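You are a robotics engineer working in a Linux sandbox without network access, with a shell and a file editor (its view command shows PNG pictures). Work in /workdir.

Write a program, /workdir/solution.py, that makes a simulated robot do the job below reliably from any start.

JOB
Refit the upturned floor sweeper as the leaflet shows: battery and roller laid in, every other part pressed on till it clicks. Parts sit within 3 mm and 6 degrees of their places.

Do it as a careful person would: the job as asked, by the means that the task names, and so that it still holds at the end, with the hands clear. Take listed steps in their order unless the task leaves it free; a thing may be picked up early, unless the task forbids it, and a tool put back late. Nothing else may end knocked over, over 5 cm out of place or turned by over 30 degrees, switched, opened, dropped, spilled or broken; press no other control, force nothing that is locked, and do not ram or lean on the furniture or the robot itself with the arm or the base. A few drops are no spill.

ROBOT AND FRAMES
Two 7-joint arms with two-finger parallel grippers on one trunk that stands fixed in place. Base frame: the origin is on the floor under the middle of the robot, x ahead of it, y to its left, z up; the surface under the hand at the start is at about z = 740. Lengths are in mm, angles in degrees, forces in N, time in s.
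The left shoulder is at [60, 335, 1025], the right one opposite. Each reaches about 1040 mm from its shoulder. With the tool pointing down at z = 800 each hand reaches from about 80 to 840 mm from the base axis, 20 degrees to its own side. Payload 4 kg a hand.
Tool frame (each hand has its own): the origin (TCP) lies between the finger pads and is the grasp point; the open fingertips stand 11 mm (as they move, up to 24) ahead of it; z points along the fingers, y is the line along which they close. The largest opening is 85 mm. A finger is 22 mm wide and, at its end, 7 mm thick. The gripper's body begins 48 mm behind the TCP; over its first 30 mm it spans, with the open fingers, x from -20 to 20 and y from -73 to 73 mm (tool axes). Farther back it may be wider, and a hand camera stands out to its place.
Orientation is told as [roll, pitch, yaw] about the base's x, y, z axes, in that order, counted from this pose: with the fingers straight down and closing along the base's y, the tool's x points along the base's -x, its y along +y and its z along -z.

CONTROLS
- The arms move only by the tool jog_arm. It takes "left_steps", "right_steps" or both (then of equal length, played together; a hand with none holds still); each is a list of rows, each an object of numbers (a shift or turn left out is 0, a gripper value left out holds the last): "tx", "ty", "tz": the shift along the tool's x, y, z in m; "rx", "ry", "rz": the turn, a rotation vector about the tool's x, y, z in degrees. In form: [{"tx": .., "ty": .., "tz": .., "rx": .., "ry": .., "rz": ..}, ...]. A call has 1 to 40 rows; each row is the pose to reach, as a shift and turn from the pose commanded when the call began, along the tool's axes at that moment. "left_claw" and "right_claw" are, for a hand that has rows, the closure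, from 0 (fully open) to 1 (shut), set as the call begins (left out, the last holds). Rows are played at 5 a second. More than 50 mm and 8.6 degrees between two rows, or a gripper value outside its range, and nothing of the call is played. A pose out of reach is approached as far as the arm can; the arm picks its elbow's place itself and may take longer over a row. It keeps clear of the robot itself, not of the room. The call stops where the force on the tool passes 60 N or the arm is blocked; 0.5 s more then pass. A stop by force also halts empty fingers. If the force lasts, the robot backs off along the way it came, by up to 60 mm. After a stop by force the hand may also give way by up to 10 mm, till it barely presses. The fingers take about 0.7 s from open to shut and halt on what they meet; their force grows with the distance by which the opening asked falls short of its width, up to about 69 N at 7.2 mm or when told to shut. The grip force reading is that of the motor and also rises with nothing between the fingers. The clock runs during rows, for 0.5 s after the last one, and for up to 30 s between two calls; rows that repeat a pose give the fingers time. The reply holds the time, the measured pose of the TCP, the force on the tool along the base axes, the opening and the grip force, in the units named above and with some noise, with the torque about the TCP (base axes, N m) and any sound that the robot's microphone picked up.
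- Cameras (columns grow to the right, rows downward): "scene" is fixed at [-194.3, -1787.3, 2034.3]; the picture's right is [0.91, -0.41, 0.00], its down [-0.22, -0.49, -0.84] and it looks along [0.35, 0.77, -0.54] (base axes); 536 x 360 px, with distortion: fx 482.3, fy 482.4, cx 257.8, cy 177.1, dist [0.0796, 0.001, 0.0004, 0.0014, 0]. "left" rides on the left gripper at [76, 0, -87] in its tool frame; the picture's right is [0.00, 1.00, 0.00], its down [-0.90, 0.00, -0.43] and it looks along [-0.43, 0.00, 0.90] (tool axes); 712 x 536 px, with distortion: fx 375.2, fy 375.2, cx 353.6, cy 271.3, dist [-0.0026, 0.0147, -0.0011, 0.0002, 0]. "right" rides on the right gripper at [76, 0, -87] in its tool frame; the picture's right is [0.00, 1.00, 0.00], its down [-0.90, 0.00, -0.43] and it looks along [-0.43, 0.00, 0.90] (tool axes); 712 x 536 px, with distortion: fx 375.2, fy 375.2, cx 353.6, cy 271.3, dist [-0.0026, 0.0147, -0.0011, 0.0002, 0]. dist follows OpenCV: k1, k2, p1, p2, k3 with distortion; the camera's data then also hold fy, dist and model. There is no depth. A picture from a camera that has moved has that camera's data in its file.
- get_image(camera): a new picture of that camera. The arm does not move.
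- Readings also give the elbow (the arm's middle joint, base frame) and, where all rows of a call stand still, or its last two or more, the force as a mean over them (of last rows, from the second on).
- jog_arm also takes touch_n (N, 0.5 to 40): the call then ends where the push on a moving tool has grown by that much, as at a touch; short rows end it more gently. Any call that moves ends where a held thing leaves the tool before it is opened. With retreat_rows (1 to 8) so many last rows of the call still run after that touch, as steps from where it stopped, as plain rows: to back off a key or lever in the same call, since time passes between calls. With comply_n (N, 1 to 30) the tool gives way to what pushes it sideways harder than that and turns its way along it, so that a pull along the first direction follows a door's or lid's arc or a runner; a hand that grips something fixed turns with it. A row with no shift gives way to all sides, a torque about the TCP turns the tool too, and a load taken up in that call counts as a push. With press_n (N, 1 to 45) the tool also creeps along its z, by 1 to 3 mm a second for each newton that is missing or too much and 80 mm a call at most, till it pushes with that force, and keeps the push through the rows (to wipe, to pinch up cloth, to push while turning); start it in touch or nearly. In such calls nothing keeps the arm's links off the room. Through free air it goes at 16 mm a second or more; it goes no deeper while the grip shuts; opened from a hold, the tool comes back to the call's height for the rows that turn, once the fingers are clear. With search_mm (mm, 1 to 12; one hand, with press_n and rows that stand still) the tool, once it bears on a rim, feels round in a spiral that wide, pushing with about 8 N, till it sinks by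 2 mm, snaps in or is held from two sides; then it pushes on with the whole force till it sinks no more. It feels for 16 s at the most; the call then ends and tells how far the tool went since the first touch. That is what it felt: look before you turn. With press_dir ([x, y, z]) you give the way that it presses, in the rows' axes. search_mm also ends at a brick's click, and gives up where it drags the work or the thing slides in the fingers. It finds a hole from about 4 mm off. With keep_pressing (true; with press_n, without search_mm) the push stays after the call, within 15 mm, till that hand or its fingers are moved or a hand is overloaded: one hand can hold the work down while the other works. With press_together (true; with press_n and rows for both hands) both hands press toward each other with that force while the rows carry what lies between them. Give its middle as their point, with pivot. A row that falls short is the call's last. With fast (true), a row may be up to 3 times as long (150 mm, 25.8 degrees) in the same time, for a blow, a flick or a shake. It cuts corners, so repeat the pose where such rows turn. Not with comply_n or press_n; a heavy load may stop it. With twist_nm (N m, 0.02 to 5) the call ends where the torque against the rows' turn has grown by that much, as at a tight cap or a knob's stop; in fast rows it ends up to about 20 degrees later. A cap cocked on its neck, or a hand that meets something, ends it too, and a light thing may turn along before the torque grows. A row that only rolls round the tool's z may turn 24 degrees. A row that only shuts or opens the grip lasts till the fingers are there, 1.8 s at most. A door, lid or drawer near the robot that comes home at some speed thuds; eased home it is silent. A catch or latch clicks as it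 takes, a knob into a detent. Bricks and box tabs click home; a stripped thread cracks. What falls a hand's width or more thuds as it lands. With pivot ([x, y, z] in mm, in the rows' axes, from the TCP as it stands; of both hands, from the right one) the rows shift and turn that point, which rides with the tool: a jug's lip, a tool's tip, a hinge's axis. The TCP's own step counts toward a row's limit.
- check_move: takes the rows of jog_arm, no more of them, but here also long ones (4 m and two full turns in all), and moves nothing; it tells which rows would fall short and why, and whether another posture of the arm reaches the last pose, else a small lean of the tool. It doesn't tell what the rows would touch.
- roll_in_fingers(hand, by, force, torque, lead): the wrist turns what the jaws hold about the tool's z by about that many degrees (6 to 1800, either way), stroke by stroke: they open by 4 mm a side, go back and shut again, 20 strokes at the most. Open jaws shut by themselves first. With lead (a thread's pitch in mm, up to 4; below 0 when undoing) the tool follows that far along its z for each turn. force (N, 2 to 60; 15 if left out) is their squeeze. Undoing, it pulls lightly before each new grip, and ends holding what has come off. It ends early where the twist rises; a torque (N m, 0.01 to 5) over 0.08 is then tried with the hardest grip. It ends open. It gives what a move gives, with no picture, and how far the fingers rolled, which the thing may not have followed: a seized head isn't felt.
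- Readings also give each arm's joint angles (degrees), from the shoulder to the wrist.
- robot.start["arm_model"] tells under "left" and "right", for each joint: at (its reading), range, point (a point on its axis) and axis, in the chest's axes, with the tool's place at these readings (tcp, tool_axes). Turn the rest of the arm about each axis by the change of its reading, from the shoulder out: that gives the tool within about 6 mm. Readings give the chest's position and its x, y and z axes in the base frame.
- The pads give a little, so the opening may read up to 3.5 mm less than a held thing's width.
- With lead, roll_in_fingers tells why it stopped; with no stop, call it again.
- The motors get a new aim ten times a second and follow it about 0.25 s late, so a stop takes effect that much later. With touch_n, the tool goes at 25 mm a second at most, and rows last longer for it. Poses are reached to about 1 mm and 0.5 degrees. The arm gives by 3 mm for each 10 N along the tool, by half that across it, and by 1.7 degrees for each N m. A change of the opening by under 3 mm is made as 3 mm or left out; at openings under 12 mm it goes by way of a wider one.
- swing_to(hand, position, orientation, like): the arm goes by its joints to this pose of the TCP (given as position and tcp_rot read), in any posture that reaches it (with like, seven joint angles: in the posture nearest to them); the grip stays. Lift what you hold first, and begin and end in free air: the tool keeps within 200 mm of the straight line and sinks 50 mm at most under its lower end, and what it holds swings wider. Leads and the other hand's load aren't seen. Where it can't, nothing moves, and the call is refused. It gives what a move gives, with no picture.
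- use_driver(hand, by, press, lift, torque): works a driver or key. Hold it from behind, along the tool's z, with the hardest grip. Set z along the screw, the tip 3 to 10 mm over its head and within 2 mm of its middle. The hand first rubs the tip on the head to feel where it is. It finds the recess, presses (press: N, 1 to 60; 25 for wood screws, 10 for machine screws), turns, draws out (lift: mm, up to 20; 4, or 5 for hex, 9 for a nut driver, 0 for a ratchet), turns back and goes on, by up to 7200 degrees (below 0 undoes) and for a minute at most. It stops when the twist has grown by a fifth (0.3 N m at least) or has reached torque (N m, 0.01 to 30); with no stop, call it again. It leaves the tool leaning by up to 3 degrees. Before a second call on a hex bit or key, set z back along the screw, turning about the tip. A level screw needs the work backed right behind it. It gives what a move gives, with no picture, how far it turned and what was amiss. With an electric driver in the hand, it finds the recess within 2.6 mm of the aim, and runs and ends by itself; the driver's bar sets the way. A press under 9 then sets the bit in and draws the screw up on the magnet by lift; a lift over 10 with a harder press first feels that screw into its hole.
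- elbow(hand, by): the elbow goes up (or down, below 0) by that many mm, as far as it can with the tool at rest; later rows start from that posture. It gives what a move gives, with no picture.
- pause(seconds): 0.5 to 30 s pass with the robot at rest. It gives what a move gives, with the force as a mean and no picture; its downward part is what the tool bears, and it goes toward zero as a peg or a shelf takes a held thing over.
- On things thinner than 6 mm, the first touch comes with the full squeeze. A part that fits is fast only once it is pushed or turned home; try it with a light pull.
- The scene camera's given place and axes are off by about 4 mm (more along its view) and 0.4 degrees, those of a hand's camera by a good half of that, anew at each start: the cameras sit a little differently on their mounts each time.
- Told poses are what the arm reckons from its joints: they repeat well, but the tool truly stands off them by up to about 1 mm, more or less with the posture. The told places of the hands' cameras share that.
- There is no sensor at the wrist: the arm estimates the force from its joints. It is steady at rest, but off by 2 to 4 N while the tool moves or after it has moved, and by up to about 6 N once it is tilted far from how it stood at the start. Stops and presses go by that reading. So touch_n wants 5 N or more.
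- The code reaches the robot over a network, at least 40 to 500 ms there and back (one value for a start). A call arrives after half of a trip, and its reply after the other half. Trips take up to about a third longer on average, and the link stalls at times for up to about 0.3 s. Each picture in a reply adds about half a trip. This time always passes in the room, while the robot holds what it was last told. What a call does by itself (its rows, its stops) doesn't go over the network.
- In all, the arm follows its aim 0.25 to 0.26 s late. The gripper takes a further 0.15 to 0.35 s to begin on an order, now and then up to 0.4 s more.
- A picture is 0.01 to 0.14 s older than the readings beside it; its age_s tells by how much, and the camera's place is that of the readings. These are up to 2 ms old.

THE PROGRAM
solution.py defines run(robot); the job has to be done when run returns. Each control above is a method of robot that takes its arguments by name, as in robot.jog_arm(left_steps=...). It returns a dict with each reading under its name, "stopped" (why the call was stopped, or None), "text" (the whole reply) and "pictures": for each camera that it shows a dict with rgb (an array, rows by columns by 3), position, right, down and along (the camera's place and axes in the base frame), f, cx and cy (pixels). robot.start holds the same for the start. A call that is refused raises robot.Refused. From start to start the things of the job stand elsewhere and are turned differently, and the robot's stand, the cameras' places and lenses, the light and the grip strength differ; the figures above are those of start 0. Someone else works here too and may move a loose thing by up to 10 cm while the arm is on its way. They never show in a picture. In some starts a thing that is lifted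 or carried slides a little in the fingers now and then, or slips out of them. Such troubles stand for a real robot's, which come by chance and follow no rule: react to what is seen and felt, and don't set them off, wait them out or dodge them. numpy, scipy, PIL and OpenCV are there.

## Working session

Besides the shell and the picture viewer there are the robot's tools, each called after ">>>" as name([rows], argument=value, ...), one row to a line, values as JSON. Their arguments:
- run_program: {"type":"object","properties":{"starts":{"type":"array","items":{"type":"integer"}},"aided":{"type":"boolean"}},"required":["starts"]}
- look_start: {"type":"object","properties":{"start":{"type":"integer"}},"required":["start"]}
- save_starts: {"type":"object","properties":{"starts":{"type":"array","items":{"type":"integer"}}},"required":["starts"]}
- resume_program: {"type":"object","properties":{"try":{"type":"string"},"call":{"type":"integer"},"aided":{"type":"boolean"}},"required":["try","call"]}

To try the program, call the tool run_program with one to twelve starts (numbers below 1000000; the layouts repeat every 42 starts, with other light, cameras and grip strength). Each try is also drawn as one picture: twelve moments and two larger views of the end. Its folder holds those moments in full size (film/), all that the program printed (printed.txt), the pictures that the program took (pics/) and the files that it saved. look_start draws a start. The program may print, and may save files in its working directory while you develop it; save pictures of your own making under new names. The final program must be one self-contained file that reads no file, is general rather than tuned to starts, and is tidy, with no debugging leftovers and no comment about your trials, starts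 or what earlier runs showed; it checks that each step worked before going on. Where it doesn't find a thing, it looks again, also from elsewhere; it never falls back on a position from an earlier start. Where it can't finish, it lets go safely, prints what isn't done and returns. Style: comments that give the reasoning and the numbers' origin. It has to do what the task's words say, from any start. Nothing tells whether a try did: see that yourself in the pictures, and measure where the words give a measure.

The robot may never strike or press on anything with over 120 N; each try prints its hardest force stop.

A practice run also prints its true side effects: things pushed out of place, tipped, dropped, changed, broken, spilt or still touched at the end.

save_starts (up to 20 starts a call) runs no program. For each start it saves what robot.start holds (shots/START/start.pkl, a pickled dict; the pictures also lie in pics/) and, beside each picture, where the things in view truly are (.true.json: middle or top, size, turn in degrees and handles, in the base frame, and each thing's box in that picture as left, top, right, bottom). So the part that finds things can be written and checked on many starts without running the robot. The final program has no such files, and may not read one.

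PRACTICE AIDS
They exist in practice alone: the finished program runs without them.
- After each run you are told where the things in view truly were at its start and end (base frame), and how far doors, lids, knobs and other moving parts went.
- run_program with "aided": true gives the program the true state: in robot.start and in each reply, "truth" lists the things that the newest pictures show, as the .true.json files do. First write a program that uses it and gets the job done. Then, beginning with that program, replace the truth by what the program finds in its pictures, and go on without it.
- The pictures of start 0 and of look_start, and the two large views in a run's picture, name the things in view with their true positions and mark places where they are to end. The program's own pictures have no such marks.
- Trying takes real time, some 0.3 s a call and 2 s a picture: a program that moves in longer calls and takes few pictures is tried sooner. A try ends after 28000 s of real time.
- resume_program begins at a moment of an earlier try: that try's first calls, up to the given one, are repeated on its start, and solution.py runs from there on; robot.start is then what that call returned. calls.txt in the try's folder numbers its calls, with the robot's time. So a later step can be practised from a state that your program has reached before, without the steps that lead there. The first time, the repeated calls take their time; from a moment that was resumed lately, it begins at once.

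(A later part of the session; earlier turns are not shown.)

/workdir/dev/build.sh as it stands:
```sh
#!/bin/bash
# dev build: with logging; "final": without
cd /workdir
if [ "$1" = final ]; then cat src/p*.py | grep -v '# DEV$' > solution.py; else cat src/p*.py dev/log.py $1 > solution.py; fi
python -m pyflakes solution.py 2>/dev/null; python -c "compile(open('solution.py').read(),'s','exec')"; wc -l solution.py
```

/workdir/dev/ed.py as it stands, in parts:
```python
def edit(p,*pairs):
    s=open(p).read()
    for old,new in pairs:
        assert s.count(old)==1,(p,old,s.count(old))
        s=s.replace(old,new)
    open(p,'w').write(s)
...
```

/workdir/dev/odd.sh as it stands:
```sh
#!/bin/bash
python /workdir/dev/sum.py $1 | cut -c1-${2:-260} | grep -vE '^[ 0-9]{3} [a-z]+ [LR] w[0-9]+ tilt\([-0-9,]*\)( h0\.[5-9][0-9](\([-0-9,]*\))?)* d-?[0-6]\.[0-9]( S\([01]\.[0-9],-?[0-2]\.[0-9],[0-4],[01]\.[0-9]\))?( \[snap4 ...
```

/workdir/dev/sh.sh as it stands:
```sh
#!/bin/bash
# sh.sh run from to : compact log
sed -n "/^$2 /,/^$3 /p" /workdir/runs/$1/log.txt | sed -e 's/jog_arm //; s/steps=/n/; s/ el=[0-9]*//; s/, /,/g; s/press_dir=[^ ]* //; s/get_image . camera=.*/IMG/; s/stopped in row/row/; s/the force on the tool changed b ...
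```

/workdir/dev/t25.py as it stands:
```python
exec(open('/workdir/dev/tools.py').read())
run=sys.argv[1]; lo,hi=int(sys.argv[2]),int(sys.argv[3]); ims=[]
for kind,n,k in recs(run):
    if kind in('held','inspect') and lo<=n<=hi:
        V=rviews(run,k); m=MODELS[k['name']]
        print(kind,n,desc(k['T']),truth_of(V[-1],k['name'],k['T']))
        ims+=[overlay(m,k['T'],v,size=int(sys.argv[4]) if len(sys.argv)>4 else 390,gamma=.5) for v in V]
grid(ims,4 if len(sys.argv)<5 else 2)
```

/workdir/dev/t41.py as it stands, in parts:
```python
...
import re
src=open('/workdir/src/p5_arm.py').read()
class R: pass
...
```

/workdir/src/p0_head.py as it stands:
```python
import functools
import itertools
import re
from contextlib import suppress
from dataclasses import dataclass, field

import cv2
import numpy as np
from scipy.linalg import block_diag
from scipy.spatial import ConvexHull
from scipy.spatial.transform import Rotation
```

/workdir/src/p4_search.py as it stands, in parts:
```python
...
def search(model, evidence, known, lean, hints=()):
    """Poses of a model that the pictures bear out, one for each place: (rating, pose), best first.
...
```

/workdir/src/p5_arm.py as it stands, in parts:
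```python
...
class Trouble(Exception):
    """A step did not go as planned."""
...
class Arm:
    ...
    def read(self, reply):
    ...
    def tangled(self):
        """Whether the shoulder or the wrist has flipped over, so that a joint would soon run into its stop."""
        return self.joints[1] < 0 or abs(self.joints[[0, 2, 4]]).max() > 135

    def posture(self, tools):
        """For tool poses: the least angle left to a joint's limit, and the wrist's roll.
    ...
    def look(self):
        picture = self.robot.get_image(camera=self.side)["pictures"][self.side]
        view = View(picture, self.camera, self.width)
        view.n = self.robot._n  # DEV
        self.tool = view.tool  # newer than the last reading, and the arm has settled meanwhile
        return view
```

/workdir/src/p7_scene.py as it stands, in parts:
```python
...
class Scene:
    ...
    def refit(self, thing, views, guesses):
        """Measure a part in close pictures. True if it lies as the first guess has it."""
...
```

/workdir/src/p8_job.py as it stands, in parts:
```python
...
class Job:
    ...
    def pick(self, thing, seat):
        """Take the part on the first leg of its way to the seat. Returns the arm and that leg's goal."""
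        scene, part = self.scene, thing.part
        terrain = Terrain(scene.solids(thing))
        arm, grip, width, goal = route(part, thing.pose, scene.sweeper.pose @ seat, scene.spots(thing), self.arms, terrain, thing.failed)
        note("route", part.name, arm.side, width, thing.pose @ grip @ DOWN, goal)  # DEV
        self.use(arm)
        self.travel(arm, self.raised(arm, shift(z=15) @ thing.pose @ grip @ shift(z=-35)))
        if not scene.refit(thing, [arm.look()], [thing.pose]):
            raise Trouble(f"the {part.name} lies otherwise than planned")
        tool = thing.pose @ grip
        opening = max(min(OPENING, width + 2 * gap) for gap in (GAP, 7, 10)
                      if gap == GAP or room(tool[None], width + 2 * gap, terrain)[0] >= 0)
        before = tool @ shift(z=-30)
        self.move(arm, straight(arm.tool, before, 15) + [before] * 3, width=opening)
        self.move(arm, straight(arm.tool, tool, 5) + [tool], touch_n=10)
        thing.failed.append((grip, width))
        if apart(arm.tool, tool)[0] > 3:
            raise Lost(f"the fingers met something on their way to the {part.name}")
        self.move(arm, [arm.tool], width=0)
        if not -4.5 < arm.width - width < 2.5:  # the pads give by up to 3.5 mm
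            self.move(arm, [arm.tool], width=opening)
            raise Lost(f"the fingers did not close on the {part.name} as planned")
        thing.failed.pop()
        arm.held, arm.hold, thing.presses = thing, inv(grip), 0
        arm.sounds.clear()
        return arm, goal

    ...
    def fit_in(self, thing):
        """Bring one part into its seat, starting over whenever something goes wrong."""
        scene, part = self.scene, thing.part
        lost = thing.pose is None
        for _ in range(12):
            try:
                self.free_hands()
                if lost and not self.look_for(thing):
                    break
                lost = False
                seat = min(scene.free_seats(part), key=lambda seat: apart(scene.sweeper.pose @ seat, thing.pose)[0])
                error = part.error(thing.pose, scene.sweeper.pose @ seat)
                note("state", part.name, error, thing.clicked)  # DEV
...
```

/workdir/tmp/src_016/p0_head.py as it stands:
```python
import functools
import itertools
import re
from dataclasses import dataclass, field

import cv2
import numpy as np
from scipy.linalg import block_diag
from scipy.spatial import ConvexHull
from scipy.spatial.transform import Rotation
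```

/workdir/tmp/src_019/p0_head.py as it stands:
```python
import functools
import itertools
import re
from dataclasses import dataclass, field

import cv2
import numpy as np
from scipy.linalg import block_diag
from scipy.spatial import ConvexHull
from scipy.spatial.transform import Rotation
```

>>> run_program(starts=[62,65,66,67,68,70,73,84,85,86], aided=true)

```text
start 62: the program ran to its end; ended at 691 s after 290 calls; force stops 0; side effects: none; picture: runs/023_start62/film.png
truly, at the start (base frame, mm): floor sweeper middle [542.0, 12.0, 775.0], turned -89.0 degrees; battery pack middle [624.0, 276.0, 776.0], turned -92.0 degrees; brush roller middle [450.0, 518.0, 757.0], turned 178.0 degrees; battery cover middle [736.0, -240.0, 749.0], turned 173.0 degrees; roller guard middle [502.0, -331.0, 759.0], turned -2.0 degrees; drive unit middle [391.0, 314.0, 779.0], turned -149.0 degrees; side brush middle [531.0, 279.0, 759.0], turned -92.0 degrees; drive unit middle [441.0, -226.0, 788.0], turned -2.0 degrees; side brush middle [556.0, -231.0, 759.0], turned -92.0 degrees; ball castor middle [683.0, 366.0, 755.0], turned 21.0 degrees; roller board middle [522.0, 314.0, 749.0], turned -92.0 degrees; guard board middle [544.0, -270.0, 749.0], turned -92.0 degrees
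truly, at the end (base frame, mm): floor sweeper middle [543.0, 12.0, 775.0], turned -89.0 degrees; brush roller middle [529.0, 12.0, 802.0], turned -89.0 degrees; battery cover middle [603.0, 13.0, 814.0], turned -90.0 degrees; roller guard middle [529.0, 12.0, 812.0], turned 91.0 degrees; drive unit middle [541.0, 125.0, 806.0], turned 91.0 degrees; side brush middle [640.0, 104.0, 812.0], turned -89.0 degrees; drive unit middle [544.0, -101.0, 806.0], turned -89.0 degrees; side brush middle [643.0, -76.0, 812.0], turned -90.0 degrees; ball castor middle [664.0, 14.0, 815.0], turned -41.0 degrees; roller board middle [522.0, 314.0, 749.0], turned -92.0 degrees; guard board middle [544.0, -270.0, 749.0], turned -92.0 degrees

start 65: the program ran to its end; ended at 643 s after 291 calls; force stops 0; side effects: none; picture: runs/023_start65/film.png
truly, at the start (base frame, mm): floor sweeper middle [509.0, 80.0, 775.0], turned -91.0 degrees; battery pack middle [617.0, 316.0, 776.0], turned -90.0 degrees; brush roller middle [532.0, 440.0, 775.0], turned -43.0 degrees; battery cover middle [628.0, -174.0, 761.0], turned -87.0 degrees; roller guard middle [541.0, -326.0, 757.0], turned -18.0 degrees; drive unit middle [401.0, 303.0, 779.0], turned -21.0 degrees; side brush middle [525.0, 316.0, 759.0], turned -90.0 degrees; drive unit middle [421.0, -184.0, 788.0], turned 3.0 degrees; side brush middle [537.0, -178.0, 759.0], turned -87.0 degrees; ball castor middle [672.0, 526.0, 757.0], turned 110.0 degrees; guard board middle [528.0, -219.0, 749.0], turned -87.0 degrees; roller board middle [514.0, 351.0, 749.0], turned -90.0 degrees; sweeper leaflet middle [809.0, 8.0, 873.0], turned -92.0 degrees
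truly, at the end (base frame, mm): floor sweeper middle [509.0, 80.0, 775.0], turned -91.0 degrees; brush roller middle [495.0, 79.0, 802.0], turned -91.0 degrees; battery cover middle [569.0, 79.0, 814.0], turned -91.0 degrees; roller guard middle [495.0, 80.0, 812.0], turned 89.0 degrees; drive unit middle [511.0, 193.0, 806.0], turned -91.0 degrees; side brush middle [609.0, 168.0, 812.0], turned -91.0 degrees; drive unit middle [507.0, -33.0, 806.0], turned -91.0 degrees; side brush middle [606.0, -11.0, 812.0], turned -90.0 degrees; ball castor middle [630.0, 78.0, 815.0], turned -163.0 degrees; roller board middle [514.0, 351.0, 749.0], turned -90.0 degrees; guard board middle [528.0, -219.0, 749.0], turned -87.0 degrees

start 66: the program ran to its end; ended at 714 s after 297 calls; force stops 0; side effects: none; picture: runs/023_start66/film.png
truly, at the start (base frame, mm): floor sweeper middle [579.0, 15.0, 775.0], turned -91.0 degrees; battery pack middle [665.0, 271.0, 776.0], turned -87.0 degrees; brush roller middle [512.0, 361.0, 775.0], turned 3.0 degrees; battery cover middle [687.0, -215.0, 761.0], turned -89.0 degrees; roller guard middle [546.0, -319.0, 759.0], turned 1.0 degrees; drive unit middle [423.0, 265.0, 779.0], turned 163.0 degrees; side brush middle [573.0, 267.0, 759.0], turned -87.0 degrees; drive unit middle [480.0, -217.0, 788.0], turned 1.0 degrees; side brush middle [595.0, -216.0, 759.0], turned -89.0 degrees; ball castor middle [668.0, 480.0, 757.0], turned 137.0 degrees; guard board middle [585.0, -256.0, 749.0], turned -89.0 degrees; roller board middle [560.0, 301.0, 749.0], turned -87.0 degrees
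truly, at the end (base frame, mm): floor sweeper middle [579.0, 15.0, 775.0], turned -91.0 degrees; brush roller middle [565.0, 15.0, 802.0], turned -91.0 degrees; battery cover middle [639.0, 14.0, 814.0], turned -91.0 degrees; roller guard middle [565.0, 16.0, 812.0], turned 89.0 degrees; drive unit middle [581.0, 128.0, 806.0], turned 89.0 degrees; side brush middle [680.0, 104.0, 812.0], turned -91.0 degrees; drive unit middle [577.0, -98.0, 806.0], turned -91.0 degrees; side brush middle [677.0, -76.0, 812.0], turned -91.0 degrees; ball castor middle [700.0, 13.0, 815.0], turned -161.0 degrees; roller board middle [560.0, 301.0, 749.0], turned -87.0 degrees; guard board middle [585.0, -256.0, 749.0], turned -89.0 degrees

start 67: the program ran to its end; ended at 763 s after 343 calls; force stops 0; side effects: none; picture: runs/023_start67/film.png
truly, at the start (base frame, mm): floor sweeper middle [535.0, -30.0, 775.0], turned -90.0 degrees; battery pack middle [633.0, 225.0, 776.0], turned -90.0 degrees; brush roller middle [476.0, 375.0, 772.0], turned -90.0 degrees; battery cover middle [627.0, -272.0, 761.0], turned -89.0 degrees; roller guard middle [486.0, -376.0, 759.0], turned 1.0 degrees; drive unit middle [397.0, 177.0, 779.0], turned -148.0 degrees; side brush middle [541.0, 225.0, 759.0], turned -90.0 degrees; drive unit middle [432.0, -293.0, 779.0], turned 104.0 degrees; side brush middle [535.0, -273.0, 759.0], turned -89.0 degrees; ball castor middle [597.0, 433.0, 757.0], turned 127.0 degrees; guard board middle [525.0, -313.0, 749.0], turned -89.0 degrees; roller board middle [530.0, 260.0, 749.0], turned -90.0 degrees
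truly, at the end (base frame, mm): floor sweeper middle [535.0, -30.0, 775.0], turned -90.0 degrees; brush roller middle [521.0, -29.0, 802.0], turned -90.0 degrees; battery cover middle [595.0, -30.0, 814.0], turned -90.0 degrees; roller guard middle [521.0, -30.0, 812.0], turned 90.0 degrees; drive unit middle [536.0, 83.0, 806.0], turned -90.0 degrees; side brush middle [634.0, 60.0, 812.0], turned -90.0 degrees; drive unit middle [535.0, -143.0, 806.0], turned -90.0 degrees; side brush middle [634.0, -120.0, 812.0], turned -90.0 degrees; ball castor middle [656.0, -30.0, 815.0], turned -135.0 degrees; guard board middle [525.0, -313.0, 749.0], turned -89.0 degrees; roller board middle [530.0, 261.0, 749.0], turned -90.0 degrees

start 68: the program ran to its end; ended at 722 s after 318 calls; force stops 0; side effects: none; picture: runs/023_start68/film.png
truly, at the start (base frame, mm): floor sweeper middle [552.0, 48.0, 775.0], turned -92.0 degrees; battery pack middle [621.0, 338.0, 776.0], turned -87.0 degrees; brush roller middle [450.0, 469.0, 774.0], turned -118.0 degrees; battery cover middle [625.0, -188.0, 761.0], turned -90.0 degrees; roller guard middle [483.0, -291.0, 759.0], turned 0.0 degrees; drive unit middle [394.0, 296.0, 779.0], turned -120.0 degrees; side brush middle [529.0, 333.0, 759.0], turned -87.0 degrees; drive unit middle [396.0, -194.0, 779.0], turned -141.0 degrees; side brush middle [533.0, -188.0, 759.0], turned -90.0 degrees; ball castor middle [613.0, 435.0, 763.0], turned -87.0 degrees; guard board middle [523.0, -229.0, 749.0], turned -90.0 degrees; roller board middle [516.0, 367.0, 749.0], turned -87.0 degrees; sweeper leaflet middle [847.0, -18.0, 873.0], turned -89.0 degrees
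truly, at the end (base frame, mm): floor sweeper middle [552.0, 48.0, 775.0], turned -92.0 degrees; brush roller middle [538.0, 49.0, 802.0], turned -92.0 degrees; battery cover middle [612.0, 46.0, 814.0], turned -92.0 degrees; roller guard middle [538.0, 49.0, 812.0], turned 88.0 degrees; drive unit middle [556.0, 161.0, 806.0], turned 88.0 degrees; side brush middle [653.0, 135.0, 812.0], turned -92.0 degrees; drive unit middle [548.0, -65.0, 806.0], turned -92.0 degrees; side brush middle [648.0, -45.0, 812.0], turned -93.0 degrees; ball castor middle [673.0, 44.0, 815.0], turned -117.0 degrees; roller board middle [516.0, 367.0, 749.0], turned -87.0 degrees; guard board middle [523.0, -229.0, 749.0], turned -90.0 degrees

start 70: the program ran to its end; ended at 678 s after 297 calls; force stops 0; side effects: none; picture: runs/023_start70/film.png
truly, at the start (base frame, mm): floor sweeper middle [569.0, -26.0, 775.0], turned -88.0 degrees; battery pack middle [631.0, 223.0, 776.0], turned -90.0 degrees; brush roller middle [401.0, 365.0, 773.0], turned -74.0 degrees; battery cover middle [635.0, -287.0, 761.0], turned -88.0 degrees; roller guard middle [497.0, -394.0, 759.0], turned 2.0 degrees; drive unit middle [390.0, 204.0, 779.0], turned -113.0 degrees; side brush middle [539.0, 223.0, 759.0], turned -90.0 degrees; drive unit middle [410.0, -275.0, 779.0], turned -128.0 degrees; side brush middle [544.0, -290.0, 759.0], turned -88.0 degrees; ball castor middle [550.0, 431.0, 757.0], turned -76.0 degrees; roller board middle [528.0, 258.0, 749.0], turned -90.0 degrees; guard board middle [534.0, -330.0, 749.0], turned -88.0 degrees; sweeper leaflet middle [846.0, -40.0, 873.0], turned -93.0 degrees
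truly, at the end (base frame, mm): floor sweeper middle [570.0, -26.0, 775.0], turned -88.0 degrees; brush roller middle [557.0, -27.0, 802.0], turned -88.0 degrees; battery cover middle [630.0, -24.0, 814.0], turned -88.0 degrees; roller guard middle [556.0, -27.0, 812.0], turned 92.0 degrees; drive unit middle [567.0, 87.0, 806.0], turned -88.0 degrees; side brush middle [666.0, 67.0, 812.0], turned -89.0 degrees; drive unit middle [574.0, -139.0, 806.0], turned 92.0 degrees; side brush middle [672.0, -113.0, 812.0], turned -88.0 degrees; ball castor middle [691.0, -23.0, 815.0], turned 78.0 degrees; guard board middle [534.0, -330.0, 749.0], turned -88.0 degrees; roller board middle [528.0, 258.0, 749.0], turned -90.0 degrees
truly, parts that move: pizza box right front ear turns from 90 (shut) to 0 (open) degrees: -0 at the start, -0 to -0 on the way, -0 at the end

start 73: the program ran to its end; ended at 709 s after 311 calls; force stops 0; side effects: none; picture: runs/023_start73/film.png
truly, at the start (base frame, mm): floor sweeper middle [576.0, -39.0, 775.0], turned -91.0 degrees; battery pack middle [628.0, 203.0, 776.0], turned -91.0 degrees; brush roller middle [481.0, 301.0, 775.0], turned -1.0 degrees; battery cover middle [632.0, -292.0, 761.0], turned -91.0 degrees; roller guard middle [487.0, -391.0, 759.0], turned -1.0 degrees; drive unit middle [420.0, 205.0, 788.0], turned -1.0 degrees; side brush middle [536.0, 204.0, 759.0], turned -91.0 degrees; drive unit middle [438.0, -284.0, 779.0], turned 169.0 degrees; side brush middle [540.0, -290.0, 759.0], turned -91.0 degrees; ball castor middle [496.0, 354.0, 755.0], turned -173.0 degrees; guard board middle [529.0, -330.0, 749.0], turned -91.0 degrees; roller board middle [525.0,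 239.0, 749.0], turned -91.0 degrees
truly, at the end (base frame, mm): floor sweeper middle [577.0, -38.0, 775.0], turned -91.0 degrees; brush roller middle [564.0, -38.0, 802.0], turned -91.0 degrees; battery cover middle [637.0, -40.0, 814.0], turned -91.0 degrees; roller guard middle [563.0, -38.0, 812.0], turned 89.0 degrees; drive unit middle [580.0, 74.0, 806.0], turned 89.0 degrees; side brush middle [678.0, 49.0, 812.0], turned -91.0 degrees; drive unit middle [575.0, -151.0, 806.0], turned 89.0 degrees; side brush middle [674.0, -131.0, 812.0], turned -91.0 degrees; ball castor middle [698.0, -41.0, 815.0], turned 115.0 degrees; guard board middle [529.0, -330.0, 749.0], turned -91.0 degrees; roller board middle [525.0, 239.0, 749.0], turned -91.0 degrees
truly, parts that move: pizza box right side turns from 90 (shut) to 0 (open) degrees: 0 at the start, 0 to 0 on the way, 0 at the end

start 84: the program ran to its end; ended at 657 s after 292 calls; force stops 0; side effects: none; picture: runs/023_start84/film.png
truly, at the start (base frame, mm): floor sweeper middle [649.0, -70.0, 775.0], turned -86.0 degrees; battery pack middle [724.0, 175.0, 776.0], turned -93.0 degrees; brush roller middle [581.0, 279.0, 775.0], turned -3.0 degrees; battery cover middle [729.0, -322.0, 761.0], turned -93.0 degrees; roller guard middle [582.0, -416.0, 759.0], turned -3.0 degrees; drive unit middle [482.0, 174.0, 779.0], turned -161.0 degrees; side brush middle [632.0, 179.0, 759.0], turned -93.0 degrees; drive unit middle [706.0, -453.0, 779.0], turned -110.0 degrees; side brush middle [638.0, -317.0, 759.0], turned -93.0 degrees; ball castor middle [726.0, 272.0, 763.0], turned -93.0 degrees; roller board middle [623.0, 215.0, 749.0], turned -93.0 degrees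; guard board middle [625.0, -356.0, 749.0], turned -93.0 degrees
truly, at the end (base frame, mm): floor sweeper middle [653.0, -69.0, 775.0], turned -85.0 degrees; brush roller middle [639.0, -69.0, 802.0], turned -85.0 degrees; battery cover middle [713.0, -64.0, 814.0], turned 95.0 degrees; roller guard middle [639.0, -70.0, 812.0], turned 95.0 degrees; drive unit middle [644.0, 44.0, 806.0], turned 95.0 degrees; side brush middle [744.0, 29.0, 812.0], turned -85.0 degrees; drive unit middle [663.0, -182.0, 806.0], turned 94.0 degrees; side brush middle [759.0, -151.0, 812.0], turned -85.0 degrees; ball castor middle [774.0, -59.0, 815.0], turned -88.0 degrees; guard board middle [625.0, -356.0, 749.0], turned -93.0 degrees

start 85: the program ran to its end; ended at 669 s after 299 calls; force stops 0; side effects: none; picture: runs/023_start85/film.png
truly, at the start (base frame, mm): floor sweeper middle [517.0, 21.0, 775.0], turned 101.0 degrees; battery pack middle [625.0, 284.0, 776.0], turned -91.0 degrees; brush roller middle [478.0, 383.0, 775.0], turned -1.0 degrees; battery cover middle [632.0, -230.0, 761.0], turned -90.0 degrees; roller guard middle [564.0, -384.0, 756.0], turned -27.0 degrees; drive unit middle [417.0, 288.0, 788.0], turned -1.0 degrees; side brush middle [532.0, 285.0, 759.0], turned -91.0 degrees; drive unit middle [450.0, -211.0, 779.0], turned -30.0 degrees; side brush middle [541.0, -230.0, 759.0], turned -90.0 degrees; ball castor middle [731.0, 390.0, 757.0], turned 102.0 degrees; roller board middle [522.0, 321.0, 749.0], turned -91.0 degrees; guard board middle [530.0, -270.0, 749.0], turned -90.0 degrees
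truly, at the end (base frame, mm): floor sweeper middle [518.0, 21.0, 775.0], turned 101.0 degrees; brush roller middle [532.0, 23.0, 802.0], turned 101.0 degrees; battery cover middle [459.0, 10.0, 814.0], turned -80.0 degrees; roller guard middle [531.0, 24.0, 812.0], turned 101.0 degrees; drive unit middle [497.0, 132.0, 806.0], turned 101.0 degrees; side brush middle [422.0, 86.0, 812.0], turned -139.0 degrees; drive unit middle [538.0, -90.0, 806.0], turned -80.0 degrees; side brush middle [451.0, -73.0, 812.0], turned -19.0 degrees; ball castor middle [399.0, -1.0, 815.0], turned -173.0 degrees; roller board middle [522.0, 321.0, 749.0], turned -91.0 degrees; guard board middle [530.0, -270.0, 749.0], turned -90.0 degrees
truly, parts that move: pizza box right front ear turns from 90 (shut) to 0 (open) degrees: -0 at the start, -0 to -0 on the way, -0 at the end

start 86: the program ran to its end; ended at 632 s after 289 calls; force stops 0; side effects: none; picture: runs/023_start86/film.png
truly, at the start (base frame, mm): floor sweeper middle [584.0, -14.0, 775.0], turned -93.0 degrees; battery pack middle [683.0, 225.0, 776.0], turned -90.0 degrees; brush roller middle [488.0, 480.0, 757.0], turned 174.0 degrees; battery cover middle [694.0, -280.0, 761.0], turned -93.0 degrees; roller guard middle [547.0, -374.0, 759.0], turned -3.0 degrees; drive unit middle [439.0, 261.0, 779.0], turned 139.0 degrees; side brush middle [591.0, 225.0, 759.0], turned -90.0 degrees; drive unit middle [487.0, -268.0, 788.0], turned -3.0 degrees; side brush middle [603.0, -275.0, 759.0], turned -93.0 degrees; ball castor middle [796.0, 326.0, 757.0], turned 74.0 degrees; roller board middle [580.0, 260.0, 749.0], turned -90.0 degrees; guard board middle [590.0, -314.0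, 749.0], turned -93.0 degrees; sweeper leaflet middle [882.0, -134.0, 873.0], turned -96.0 degrees
truly, at the end (base frame, mm): floor sweeper middle [589.0, -15.0, 775.0], turned -94.0 degrees; brush roller middle [574.0, -13.0, 802.0], turned -93.0 degrees; battery cover middle [649.0, -18.0, 814.0], turned -94.0 degrees; roller guard middle [575.0, -14.0, 812.0], turned 87.0 degrees; drive unit middle [596.0, 98.0, 806.0], turned 87.0 degrees; side brush middle [693.0, 69.0, 812.0], turned -94.0 degrees; drive unit middle [582.0, -127.0, 806.0], turned -94.0 degrees; side brush middle [682.0, -111.0, 812.0], turned -94.0 degrees; ball castor middle [710.0, -22.0, 815.0], turned -111.0 degrees; guard board middle [590.0, -314.0, 749.0], turned -93.0 degrees; roller board middle [580.0, 260.0, 749.0], turned -90.0 degrees
```

```bash
cd /workdir; dev/odd.sh 023; dev/sh.sh 023_start62 1 5 150
```

```text
== 023_start62 
 !1: [134.4, -39.8, 87.6, 90.2, 39.9, 91.4, 133.5] f(None 0.75 ) f(None 0.81 ) f(None 0.63 ) f(roller guard 0.89 ) f(roller 0.76 ) f(side brush 0.81 ) f(side brush 0.77 ) f(battery 0.80 ) f(drive unit 0.77 ) f(drive unit 0.72 ) f(battery cover 0.64 ) f(ball ca
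192 ballcas L w34 tilt(-7,16) h0.59(-1,1,-0,-2,-5,-3) h0.59 h0.60 d12.2 h0.59 d14.2 STOP( it sank and bears again, or is held from two) s2.2 S(0.9,1.6,5,0.0) [snap45] S(0.3,-0.0,0,0.0)
== 023_start65 
== 023_start66 
== 023_start67 
 95 rollegua R w57 tilt(-0,0) h0.80 h0.81 d7.1 h0.81 d2.1 S(0.4,1.8,0,0.1) [snap45] S(0.4,0.1,0,0.1)
226 ballcas L w34 tilt(-0,-15) REACH REACH REACH !232:the fingers met something on their way to the ball castor REACH REACH REACH !236:the left arm did not get through: None REACH REACH REACH !240:the left arm did not get through: None REACH REACH REACH !244:t
254 ballcas L w34 tilt(2,-2) h0.71 d14.4 h0.69 d2.2 S(1.0,0.5,10,0.0) [snap45] S(0.1,-0.0,0,0.0)
== 023_start68 
 46 battecov R w11 tilt(-1,-0) STOP( the held thing left the tool; the commanded ) !53:the battery cover slipped out of the fingers f(battery cover 0.70 )
140 driveuni R w61 tilt(0,-30) d12.2
221 ballcas L w34 tilt(0,-2) h0.61 h0.60 d1.5 S(0.8,1.5,5,0.0) [snap45] S(0.4,-0.0,0,0.0)
== 023_start70 
== 023_start73 
 f(None 0.72 ) f(None 0.79 ) f(None 0.56 ) f(roller guard 0.89 ) f(roller 0.71 ) f(side brush 0.77 ) f(side brush 0.71 ) f(battery 0.64 ) f(drive unit 0.73 ) f(drive unit 0.74 ) f(battery cover 0.77 ) f(ball castor 0.65 )
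189 driveuni R w20 tilt(1,-60) h0.65 h0.63 d1.0 S(0.9,3.4,5,0.4) [snap45] S(0.9,-0.0,0,0.1)
== 023_start84 
== 023_start85 
 !1: [137.5, -46.0, 82.4, 90.4, 45.7, 95.2, 126.8] f(None 0.82 ) f(None 0.81 ) f(None 0.69 ) f(roller guard 0.84 ) f(roller 0.81 ) f(side brush 0.83 ) f(side brush 0.80 ) f(battery 0.82 ) f(drive unit 0.72 ) f(drive unit 0.80 ) f(battery cover 0.78 ) f(ball ca
204 ballcas L w34 tilt(0,30) h0.58 d14.2 h0.55 d14.2 STOP( it sank and bears again, or is held from two) s2.4 !229: [19.3, -7.5, -33.6, 124.2, 2.3, 37.2, 120.0] S(0.9,1.8,3,0.0) [snap45] S(0.6,-0.0,0,0.0)
== 023_start86 
1 r n16 p=[379.7,-480.1,1080.4] r=[0.0,-0.1,-89.9] F=[-0.5,0.5,0.5] w=85.3 j=[-42,7,-18,93,2,80,113]
# UNTANGLE [134.4,-39.8,87.6,90.2,39.9,91.4,133.5]
2 l n2 p=[466.5,279.7,1100.3] r=[0.0,-0.1,0.2] F=[-1.8,-0.4,-0.6] w=85.3 j=[135,-38,86,83,38,98,136]
3 swing_to l hand=left position=[380.0,480.0,1080.0] orientation=[0.0,0.0,90.0] like=[-15.0,20.0,0.0,85.0,0.0,80.0,110.0] p=[379.7,480.0,1080.3] r=[0.
4 l n13 p=[611.3,300.8,1040.1] r=[-0.3,0.0,15.4] F=[-1.1,0.2,-0.2] w=85.3 j=[-7,36,-21,59,12,87,154]
5 IMG
```

```bash
cd /workdir && dev/sh.sh 023_start67 224 256 330 | grep -v IMG | sed -e "s/left hand out of reach,approached as far as the arm can/OOR/; s/(1 is at the shoulder)//" | cut -c1-250; python - <<'E'
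import re,glob,numpy as np
J=[]
for f in glob.glob('runs/023*/log.txt'):
    for l in open(f).readlines()[5:]:
        m=re.search(r' j=\[(.*?)\]',l)
        if m: J.append(eval(m[1]))
print(np.percentile(J,[0,0.5,5,50,95,99.5,100],axis=0).round())
E
```

```text
224 l n1 claw=0.50 p=[694.8,464.2,769.1] r=[0.4,-45.3,-60.2] F=[-0.9,0.4,1.1] w=43.1 j=[-18,68,29,68,-77,78,-48]
225 l n3 p=[682.0,485.8,793.6] r=[0.4,-45.2,-60.2] F=[0.0,-0.4,-1.2] w=43.1 j=[-20,66,30,68,-75,81,-49]
226 l n5 claw=0.00 p=[682.4,485.9,813.8] r=[0.4,-45.2,-60.1] F=[0.0,1.6,-0.5] w=85.2 j=[-20,64,30,68,-74,82,-50]
# state ball castor [487.3,-58.2,44.7,0.0] False
# route ball castor left 34 <[707.7,441.9,775.2] [-0.3,-14.7,120.2]> <[656.1,-29.2,810.0] [0.0,0.0,-90.1]>
227 l n31 p=[708.3,440.7,853.0] r=[-0.3,-0.2,142.3] F=[0.9,-0.9,1.6] w=85.2 j=[-1,58,23,49,-20,75,57]
228 l n9 p=[711.4,434.1,824.7] r=[-0.2,-14.7,120.4] F=[0.0,0.8,0.7] w=85.2 j=[4,67,26,38,-10,84,69]
# refit ball castor 0.69 <[698.1,458.2,750.7] [43.9,20.9,21.2]> [2.7,12.6]
230 l n5 claw=0.36 p=[716.6,438.0,810.7] r=[6.5,-15.9,119.6] F=[-1.0,-0.3,1.0] w=54.2 j=[-4,82,27,2,-15,108,67] {'OOR': 'row 2 (row 2: joint 4 at its end ; short by 10.0 mm and 4.0 degrees)'}
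231 l n3 claw=0.36 p=[715.8,437.9,808.8] r=[6.7,-15.9,119.5] F=[-1.1,-0.2,1.0] w=54.2 j=[-3,82,27,4,-15,107,67] {'OOR': 'row 1 (row 1: joint 4 at its end ; short by 4.0 mm and 2.0 degrees)'}
232 l n9 touch_n=10 p=[711.7,440.7,794.7] r=[7.9,-16.0,119.2] F=[-0.6,0.3,1.4] w=54.2 j=[-4,84,34,2,-22,108,67] {'OOR': 'row 4 (row 4: joint 4 at its end ; short by 5.0 mm and 1.0 degrees)'}
# TROUBLE the fingers met something on their way to the ball castor
233 l n1 claw=0.26 p=[710.8,441.2,795.1] r=[8.0,-16.0,119.7] F=[-0.1,-0.1,1.0] w=63.2 j=[-4,84,33,2,-22,108,67]
234 l n3 p=[711.8,438.7,803.0] r=[7.7,-15.9,119.6] F=[0.8,0.3,0.0] w=63.2 j=[-4,83,35,2,-23,109,67] {'OOR': 'row 1 (row 1: joint 4 at its end ; short by 4.0 mm and 0.0 degrees)'}
235 l n3 p=[712.1,438.9,808.5] r=[7.5,-15.8,119.7] F=[0.7,0.7,-1.0] w=63.2 j=[-4,83,35,1,-23,110,67] {'OOR': 'row 1 (row 1: joint 4 at its end ; short by 4.0 mm and 0.0 degrees)'}
236 l n4 p=[712.4,437.2,812.6] r=[7.3,-15.8,119.7] F=[0.4,0.8,-0.5] w=63.2 j=[-4,82,36,2,-24,109,67] {'OOR': 'row 1 (row 1: joint 4 at its end ; short by 3.0 mm and 0.0 degrees)'}
# TROUBLE the left arm did not get through: None
237 l n1 claw=0.15 p=[712.4,437.1,812.7] r=[7.3,-15.8,119.7] F=[0.5,0.9,-0.7] w=72.5 j=[-4,82,36,2,-24,109,67]
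238 l n3 p=[713.0,436.0,819.8] r=[7.1,-15.7,119.7] F=[-0.1,1.8,-1.6] w=72.5 j=[-4,82,36,1,-24,110,66] {'OOR': 'row 1 (row 1: joint 4 at its end ; short by 5.0 mm and 0.0 degrees)'}
239 l n3 p=[713.5,435.1,824.7] r=[7.0,-15.7,119.2] F=[-0.1,0.9,-0.3] w=72.5 j=[-4,82,36,1,-24,110,67] {'OOR': 'row 1 (row 1: joint 4 at its end ; short by 4.0 mm and 0.0 degrees)'}
240 l n4 p=[713.5,434.0,828.8] r=[6.8,-15.6,119.7] F=[-0.3,0.7,-0.8] w=72.5 j=[-4,81,36,1,-24,111,66] {'OOR': 'row 1 (row 1: joint 4 at its end ; short by 4.0 mm and 0.0 degrees)'}
# TROUBLE the left arm did not get through: None
241 l n1 claw=0.04 p=[713.5,434.1,828.8] r=[6.8,-15.6,119.7] F=[-0.2,0.8,-0.8] w=82.5 j=[-4,81,36,1,-24,111,66]
242 l n3 p=[713.8,432.8,835.8] r=[6.6,-15.5,119.8] F=[-0.2,0.6,-0.4] w=82.5 j=[-4,81,36,1,-24,111,66] {'OOR': 'row 1 (row 1: joint 4 at its end ; short by 5.0 mm and 0.0 degrees)'}
243 l n3 p=[713.9,431.3,841.1] r=[6.5,-15.5,119.8] F=[-0.4,0.7,-0.8] w=82.5 j=[-3,80,36,1,-24,111,66] {'OOR': 'row 1 (row 1: joint 4 at its end ; short by 4.0 mm and 0.0 degrees)'}
244 l n4 p=[714.6,431.3,845.2] r=[6.3,-15.1,119.8] F=[-1.1,0.6,-1.4] w=82.5 j=[-3,80,36,1,-24,111,66] {'OOR': 'row 1 (row 1: joint 4 at its end ; short by 4.0 mm and 0.0 degrees)'}
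# TROUBLE the left arm did not get through: None
245 l n1 claw=0.00 p=[714.6,431.4,845.1] r=[6.4,-15.2,119.5] F=[-1.0,0.6,-1.5] w=85.2 j=[-3,80,36,1,-24,111,67]
246 l n3 p=[714.9,430.0,850.7] r=[6.2,-15.1,119.5] F=[-1.8,1.2,-1.0] w=85.2 j=[-3,79,36,1,-24,112,67] {'OOR': 'row 1 (row 1: joint 4 at its end ; short by 6.0 mm and 0.0 degrees)'}
247 l n3 p=[715.2,428.3,855.4] r=[6.0,-15.0,119.5] F=[-1.0,1.0,-0.7] w=85.2 j=[-3,79,36,1,-24,112,67] {'OOR': 'row 1 (row 1: joint 4 at its end ; short by 5.0 mm and 0.0 degrees)'}
248 l n4 p=[714.9,428.8,858.7] r=[5.9,-15.0,119.5] F=[-1.0,1.0,-1.5] w=85.2 j=[-3,79,36,1,-24,112,67] {'OOR': 'row 1 (row 1: joint 4 at its end ; short by 5.0 mm and 0.0 degrees)'}
# TROUBLE the left arm did not get through: None
249 l n18 p=[667.3,432.2,969.9] r=[-0.1,-0.2,40.1] F=[-0.2,0.7,1.4] w=85.2 j=[-3,46,16,51,-12,84,156]
251 l n21 p=[698.5,437.2,973.0] r=[-5.7,9.9,159.4] F=[-0.6,1.4,1.4] w=85.2 j=[9,45,42,61,-32,72,48]
253 l n22 p=[691.5,497.4,970.1] r=[0.3,0.2,-79.8] F=[0.6,1.2,1.9] w=85.2 j=[0,59,59,38,-48,98,-68]
# found ball castor 0.67 <[698.8,457.0,752.9] [13.4,44.7,-36.5]> 0.00 <[656.1,-29.2,810.0] [0.0,0.0,-90.1]>
# state ball castor [488.1,-57.0,47.1,0.0] False
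# route ball castor left 34 <[706.0,447.5,778.4] [1.8,-2.1,123.7]> <[656.1,-29.2,810.0] [0.0,0.0,-90.1]>
255 l n25 p=[707.1,447.1,828.6] r=[1.5,-2.2,123.5] F=[0.4,2.3,1.6] w=85.2 j=[2,63,35,46,-29,79,79]
[[ -84.  -13. -110.    1. -104.    2. -138.]
 [ -83.    6. -102.    1.  -98.    4. -131.]
 [ -55.    7.  -66.   38.  -42.   22. -105.]
 [  13.   50.   -7.   75.    4.   68.  -14.]
 [  49.   77.   46.  110.   53.   89.  116.]
 [  71.   88.   66.  123.   87.  110.  166.]
 [  81.   96.   75.  128.   94.  113.  176.]]
```

```bash
cd /workdir && python - <<'E'
exec(open('dev/ed.py').read())
edit('src/p5_arm.py',("return self.joints[1] < 0 or abs(self.joints[[0, 2, 4]]).max() > 135","return (abs(self.joints[[0, 2, 4]]) > (110, 135, 135)).any()"))
edit('src/p8_job.py',
('''        if not scene.refit(thing, [arm.look()], [thing.pose]):
            raise Trouble(f"the {part.name} lies otherwise than planned")
        tool = thing.pose @ grip
''','''        as_planned = scene.refit(thing, [arm.look()], [thing.pose])
        tool = thing.pose @ grip
        if not as_planned or arm.posture(tool[None])[0][0] < 0:
            raise Trouble(f"the {part.name} lies otherwise than planned")
'''),("for _ in range(12):","for _ in range(20):"))
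E
dev/build.sh; export OMP_NUM_THREADS=1; grep -n "route ball" -B1 runs/023_start{62,85}/log.txt | cut -c1-140; python dev/t25.py 023_start85 205 225 330; dev/sh.sh 023_start85 209 226 200 | grep -E "miss|down|searched|search_mm|error|held"
```

```text
1897 solution.py
runs/023_start62/log.txt-308-# state ball castor [353.8, -57.4, 44.3, 0.0] False
runs/023_start62/log.txt:309:# route ball castor left 34 <[683.5, 364.0, 779.5] [-7.0, 16.0, 161.3]> <[664.3, 14.9, 810.0] [0.0, 0.0, -89.0]
--
runs/023_start85/log.txt-310-# state ball castor [516.9, -51.7, 135.9, 0.0] False
runs/023_start85/log.txt:311:# route ball castor left 34 <[725.6, 376.5, 767.2] [5.8, 45.9, -107.0]> <[539.0, 516.5, 752.0] [0.0, -45.0, 90.
--
runs/023_start85/log.txt-324-# state ball castor [536.6, -57.7, 44.8, 0.0] False
runs/023_start85/log.txt:325:# route ball castor left 34 <[539.0, 501.3, 775.4] [0.3, 29.8, -89.6]> <[398.2, -1.6, 810.0] [0.0, 0.0, 100.6]>
held 213 [400.4   -2.13 832.8 ] rpy [  0.05  -1.47 -34.59] {'name': 'ball castor', 'centre': [400.0, -2.0, 838.0], 'size': [34.0, 34.0, 38.0], 'yaw': -173.0, 'tilt': 3, 'foot_top_z': [818.0, 858.0]}
held 219 [397.9   -2.18 827.76] rpy [ -0.12  -0.29 -34.44] {'name': 'ball castor', 'centre': [398.0, -2.0, 833.0], 'size': [34.0, 34.0, 38.0], 'yaw': -173.0, 'tilt': 3, 'foot_top_z': [812.0, 853.0]}
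# held 0.58 0.58 [0.7,0.3,0.4,-1.0,0.3,0.3]
# error [-2.3,0.4,-5.3,0.9,1.1,0.2]
# miss [0.1,-0.3,-0.0]
# down [-0.0,-0.7,-14.2]
# held 0.55 0.55 [0.0,0.1,-0.0,-0.4,-0.1,0.0]
# error [0.1,0.4,-0.1,0.4,0.1,0.0]
# miss [-0.7,-0.8,0.0]
# miss [0.2,-0.2,-0.0]
# down [0.4,-0.2,-14.2]
223 l n8 press_n=10 search_mm=4 p=[403.1,3.3,839.4] r=[-1.0,-15.4,-138.9] F=[-1.0,0.2,3.0] w=33.1 j=[44,39,16,95,-30,57,-54] STOP row 8 (left hand): it sank and bears again,or is held from two sides; 
# searched [-1.1,-1.7,-2.4]
```

View /workdir/tmp/a.png

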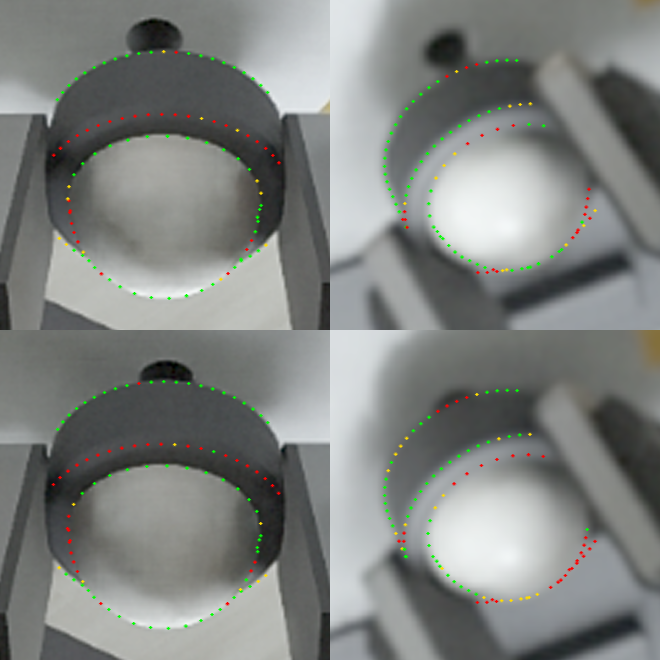

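```bash
cd /workdir && python - <<'E'
s=open('src/p0_head.py').read()
doc='''"""Refit the upturned floor sweeper in the leaflet's order: battery, cover, roller, guard, drives, castor, brushes.

The hand cameras survey the table, and each thing is found by fitting a measured model to the
edges in their pictures. A part is measured again close up, picked (and set down turned, if no
grip suits both ends of its way), lined up over its seat while the other hand's camera watches,
and lowered in by touch. All but the battery and the roller are then pressed with the fingertips
till they are heard to click. Each step is checked: a part that has been moved, has slipped or
sits askew is looked for again and started over.

Lengths are in mm and angles in degrees; poses are 4 x 4 matrices, in the base frame unless told otherwise.
"""
'''
open('src/p0_head.py','w').write(doc+s)
E
dev/build.sh; rm -f runs/01[0-8]*/v*.pkl runs/00*/v*.pkl; cp -r src tmp/src_023
```

```text
1908 solution.py
```

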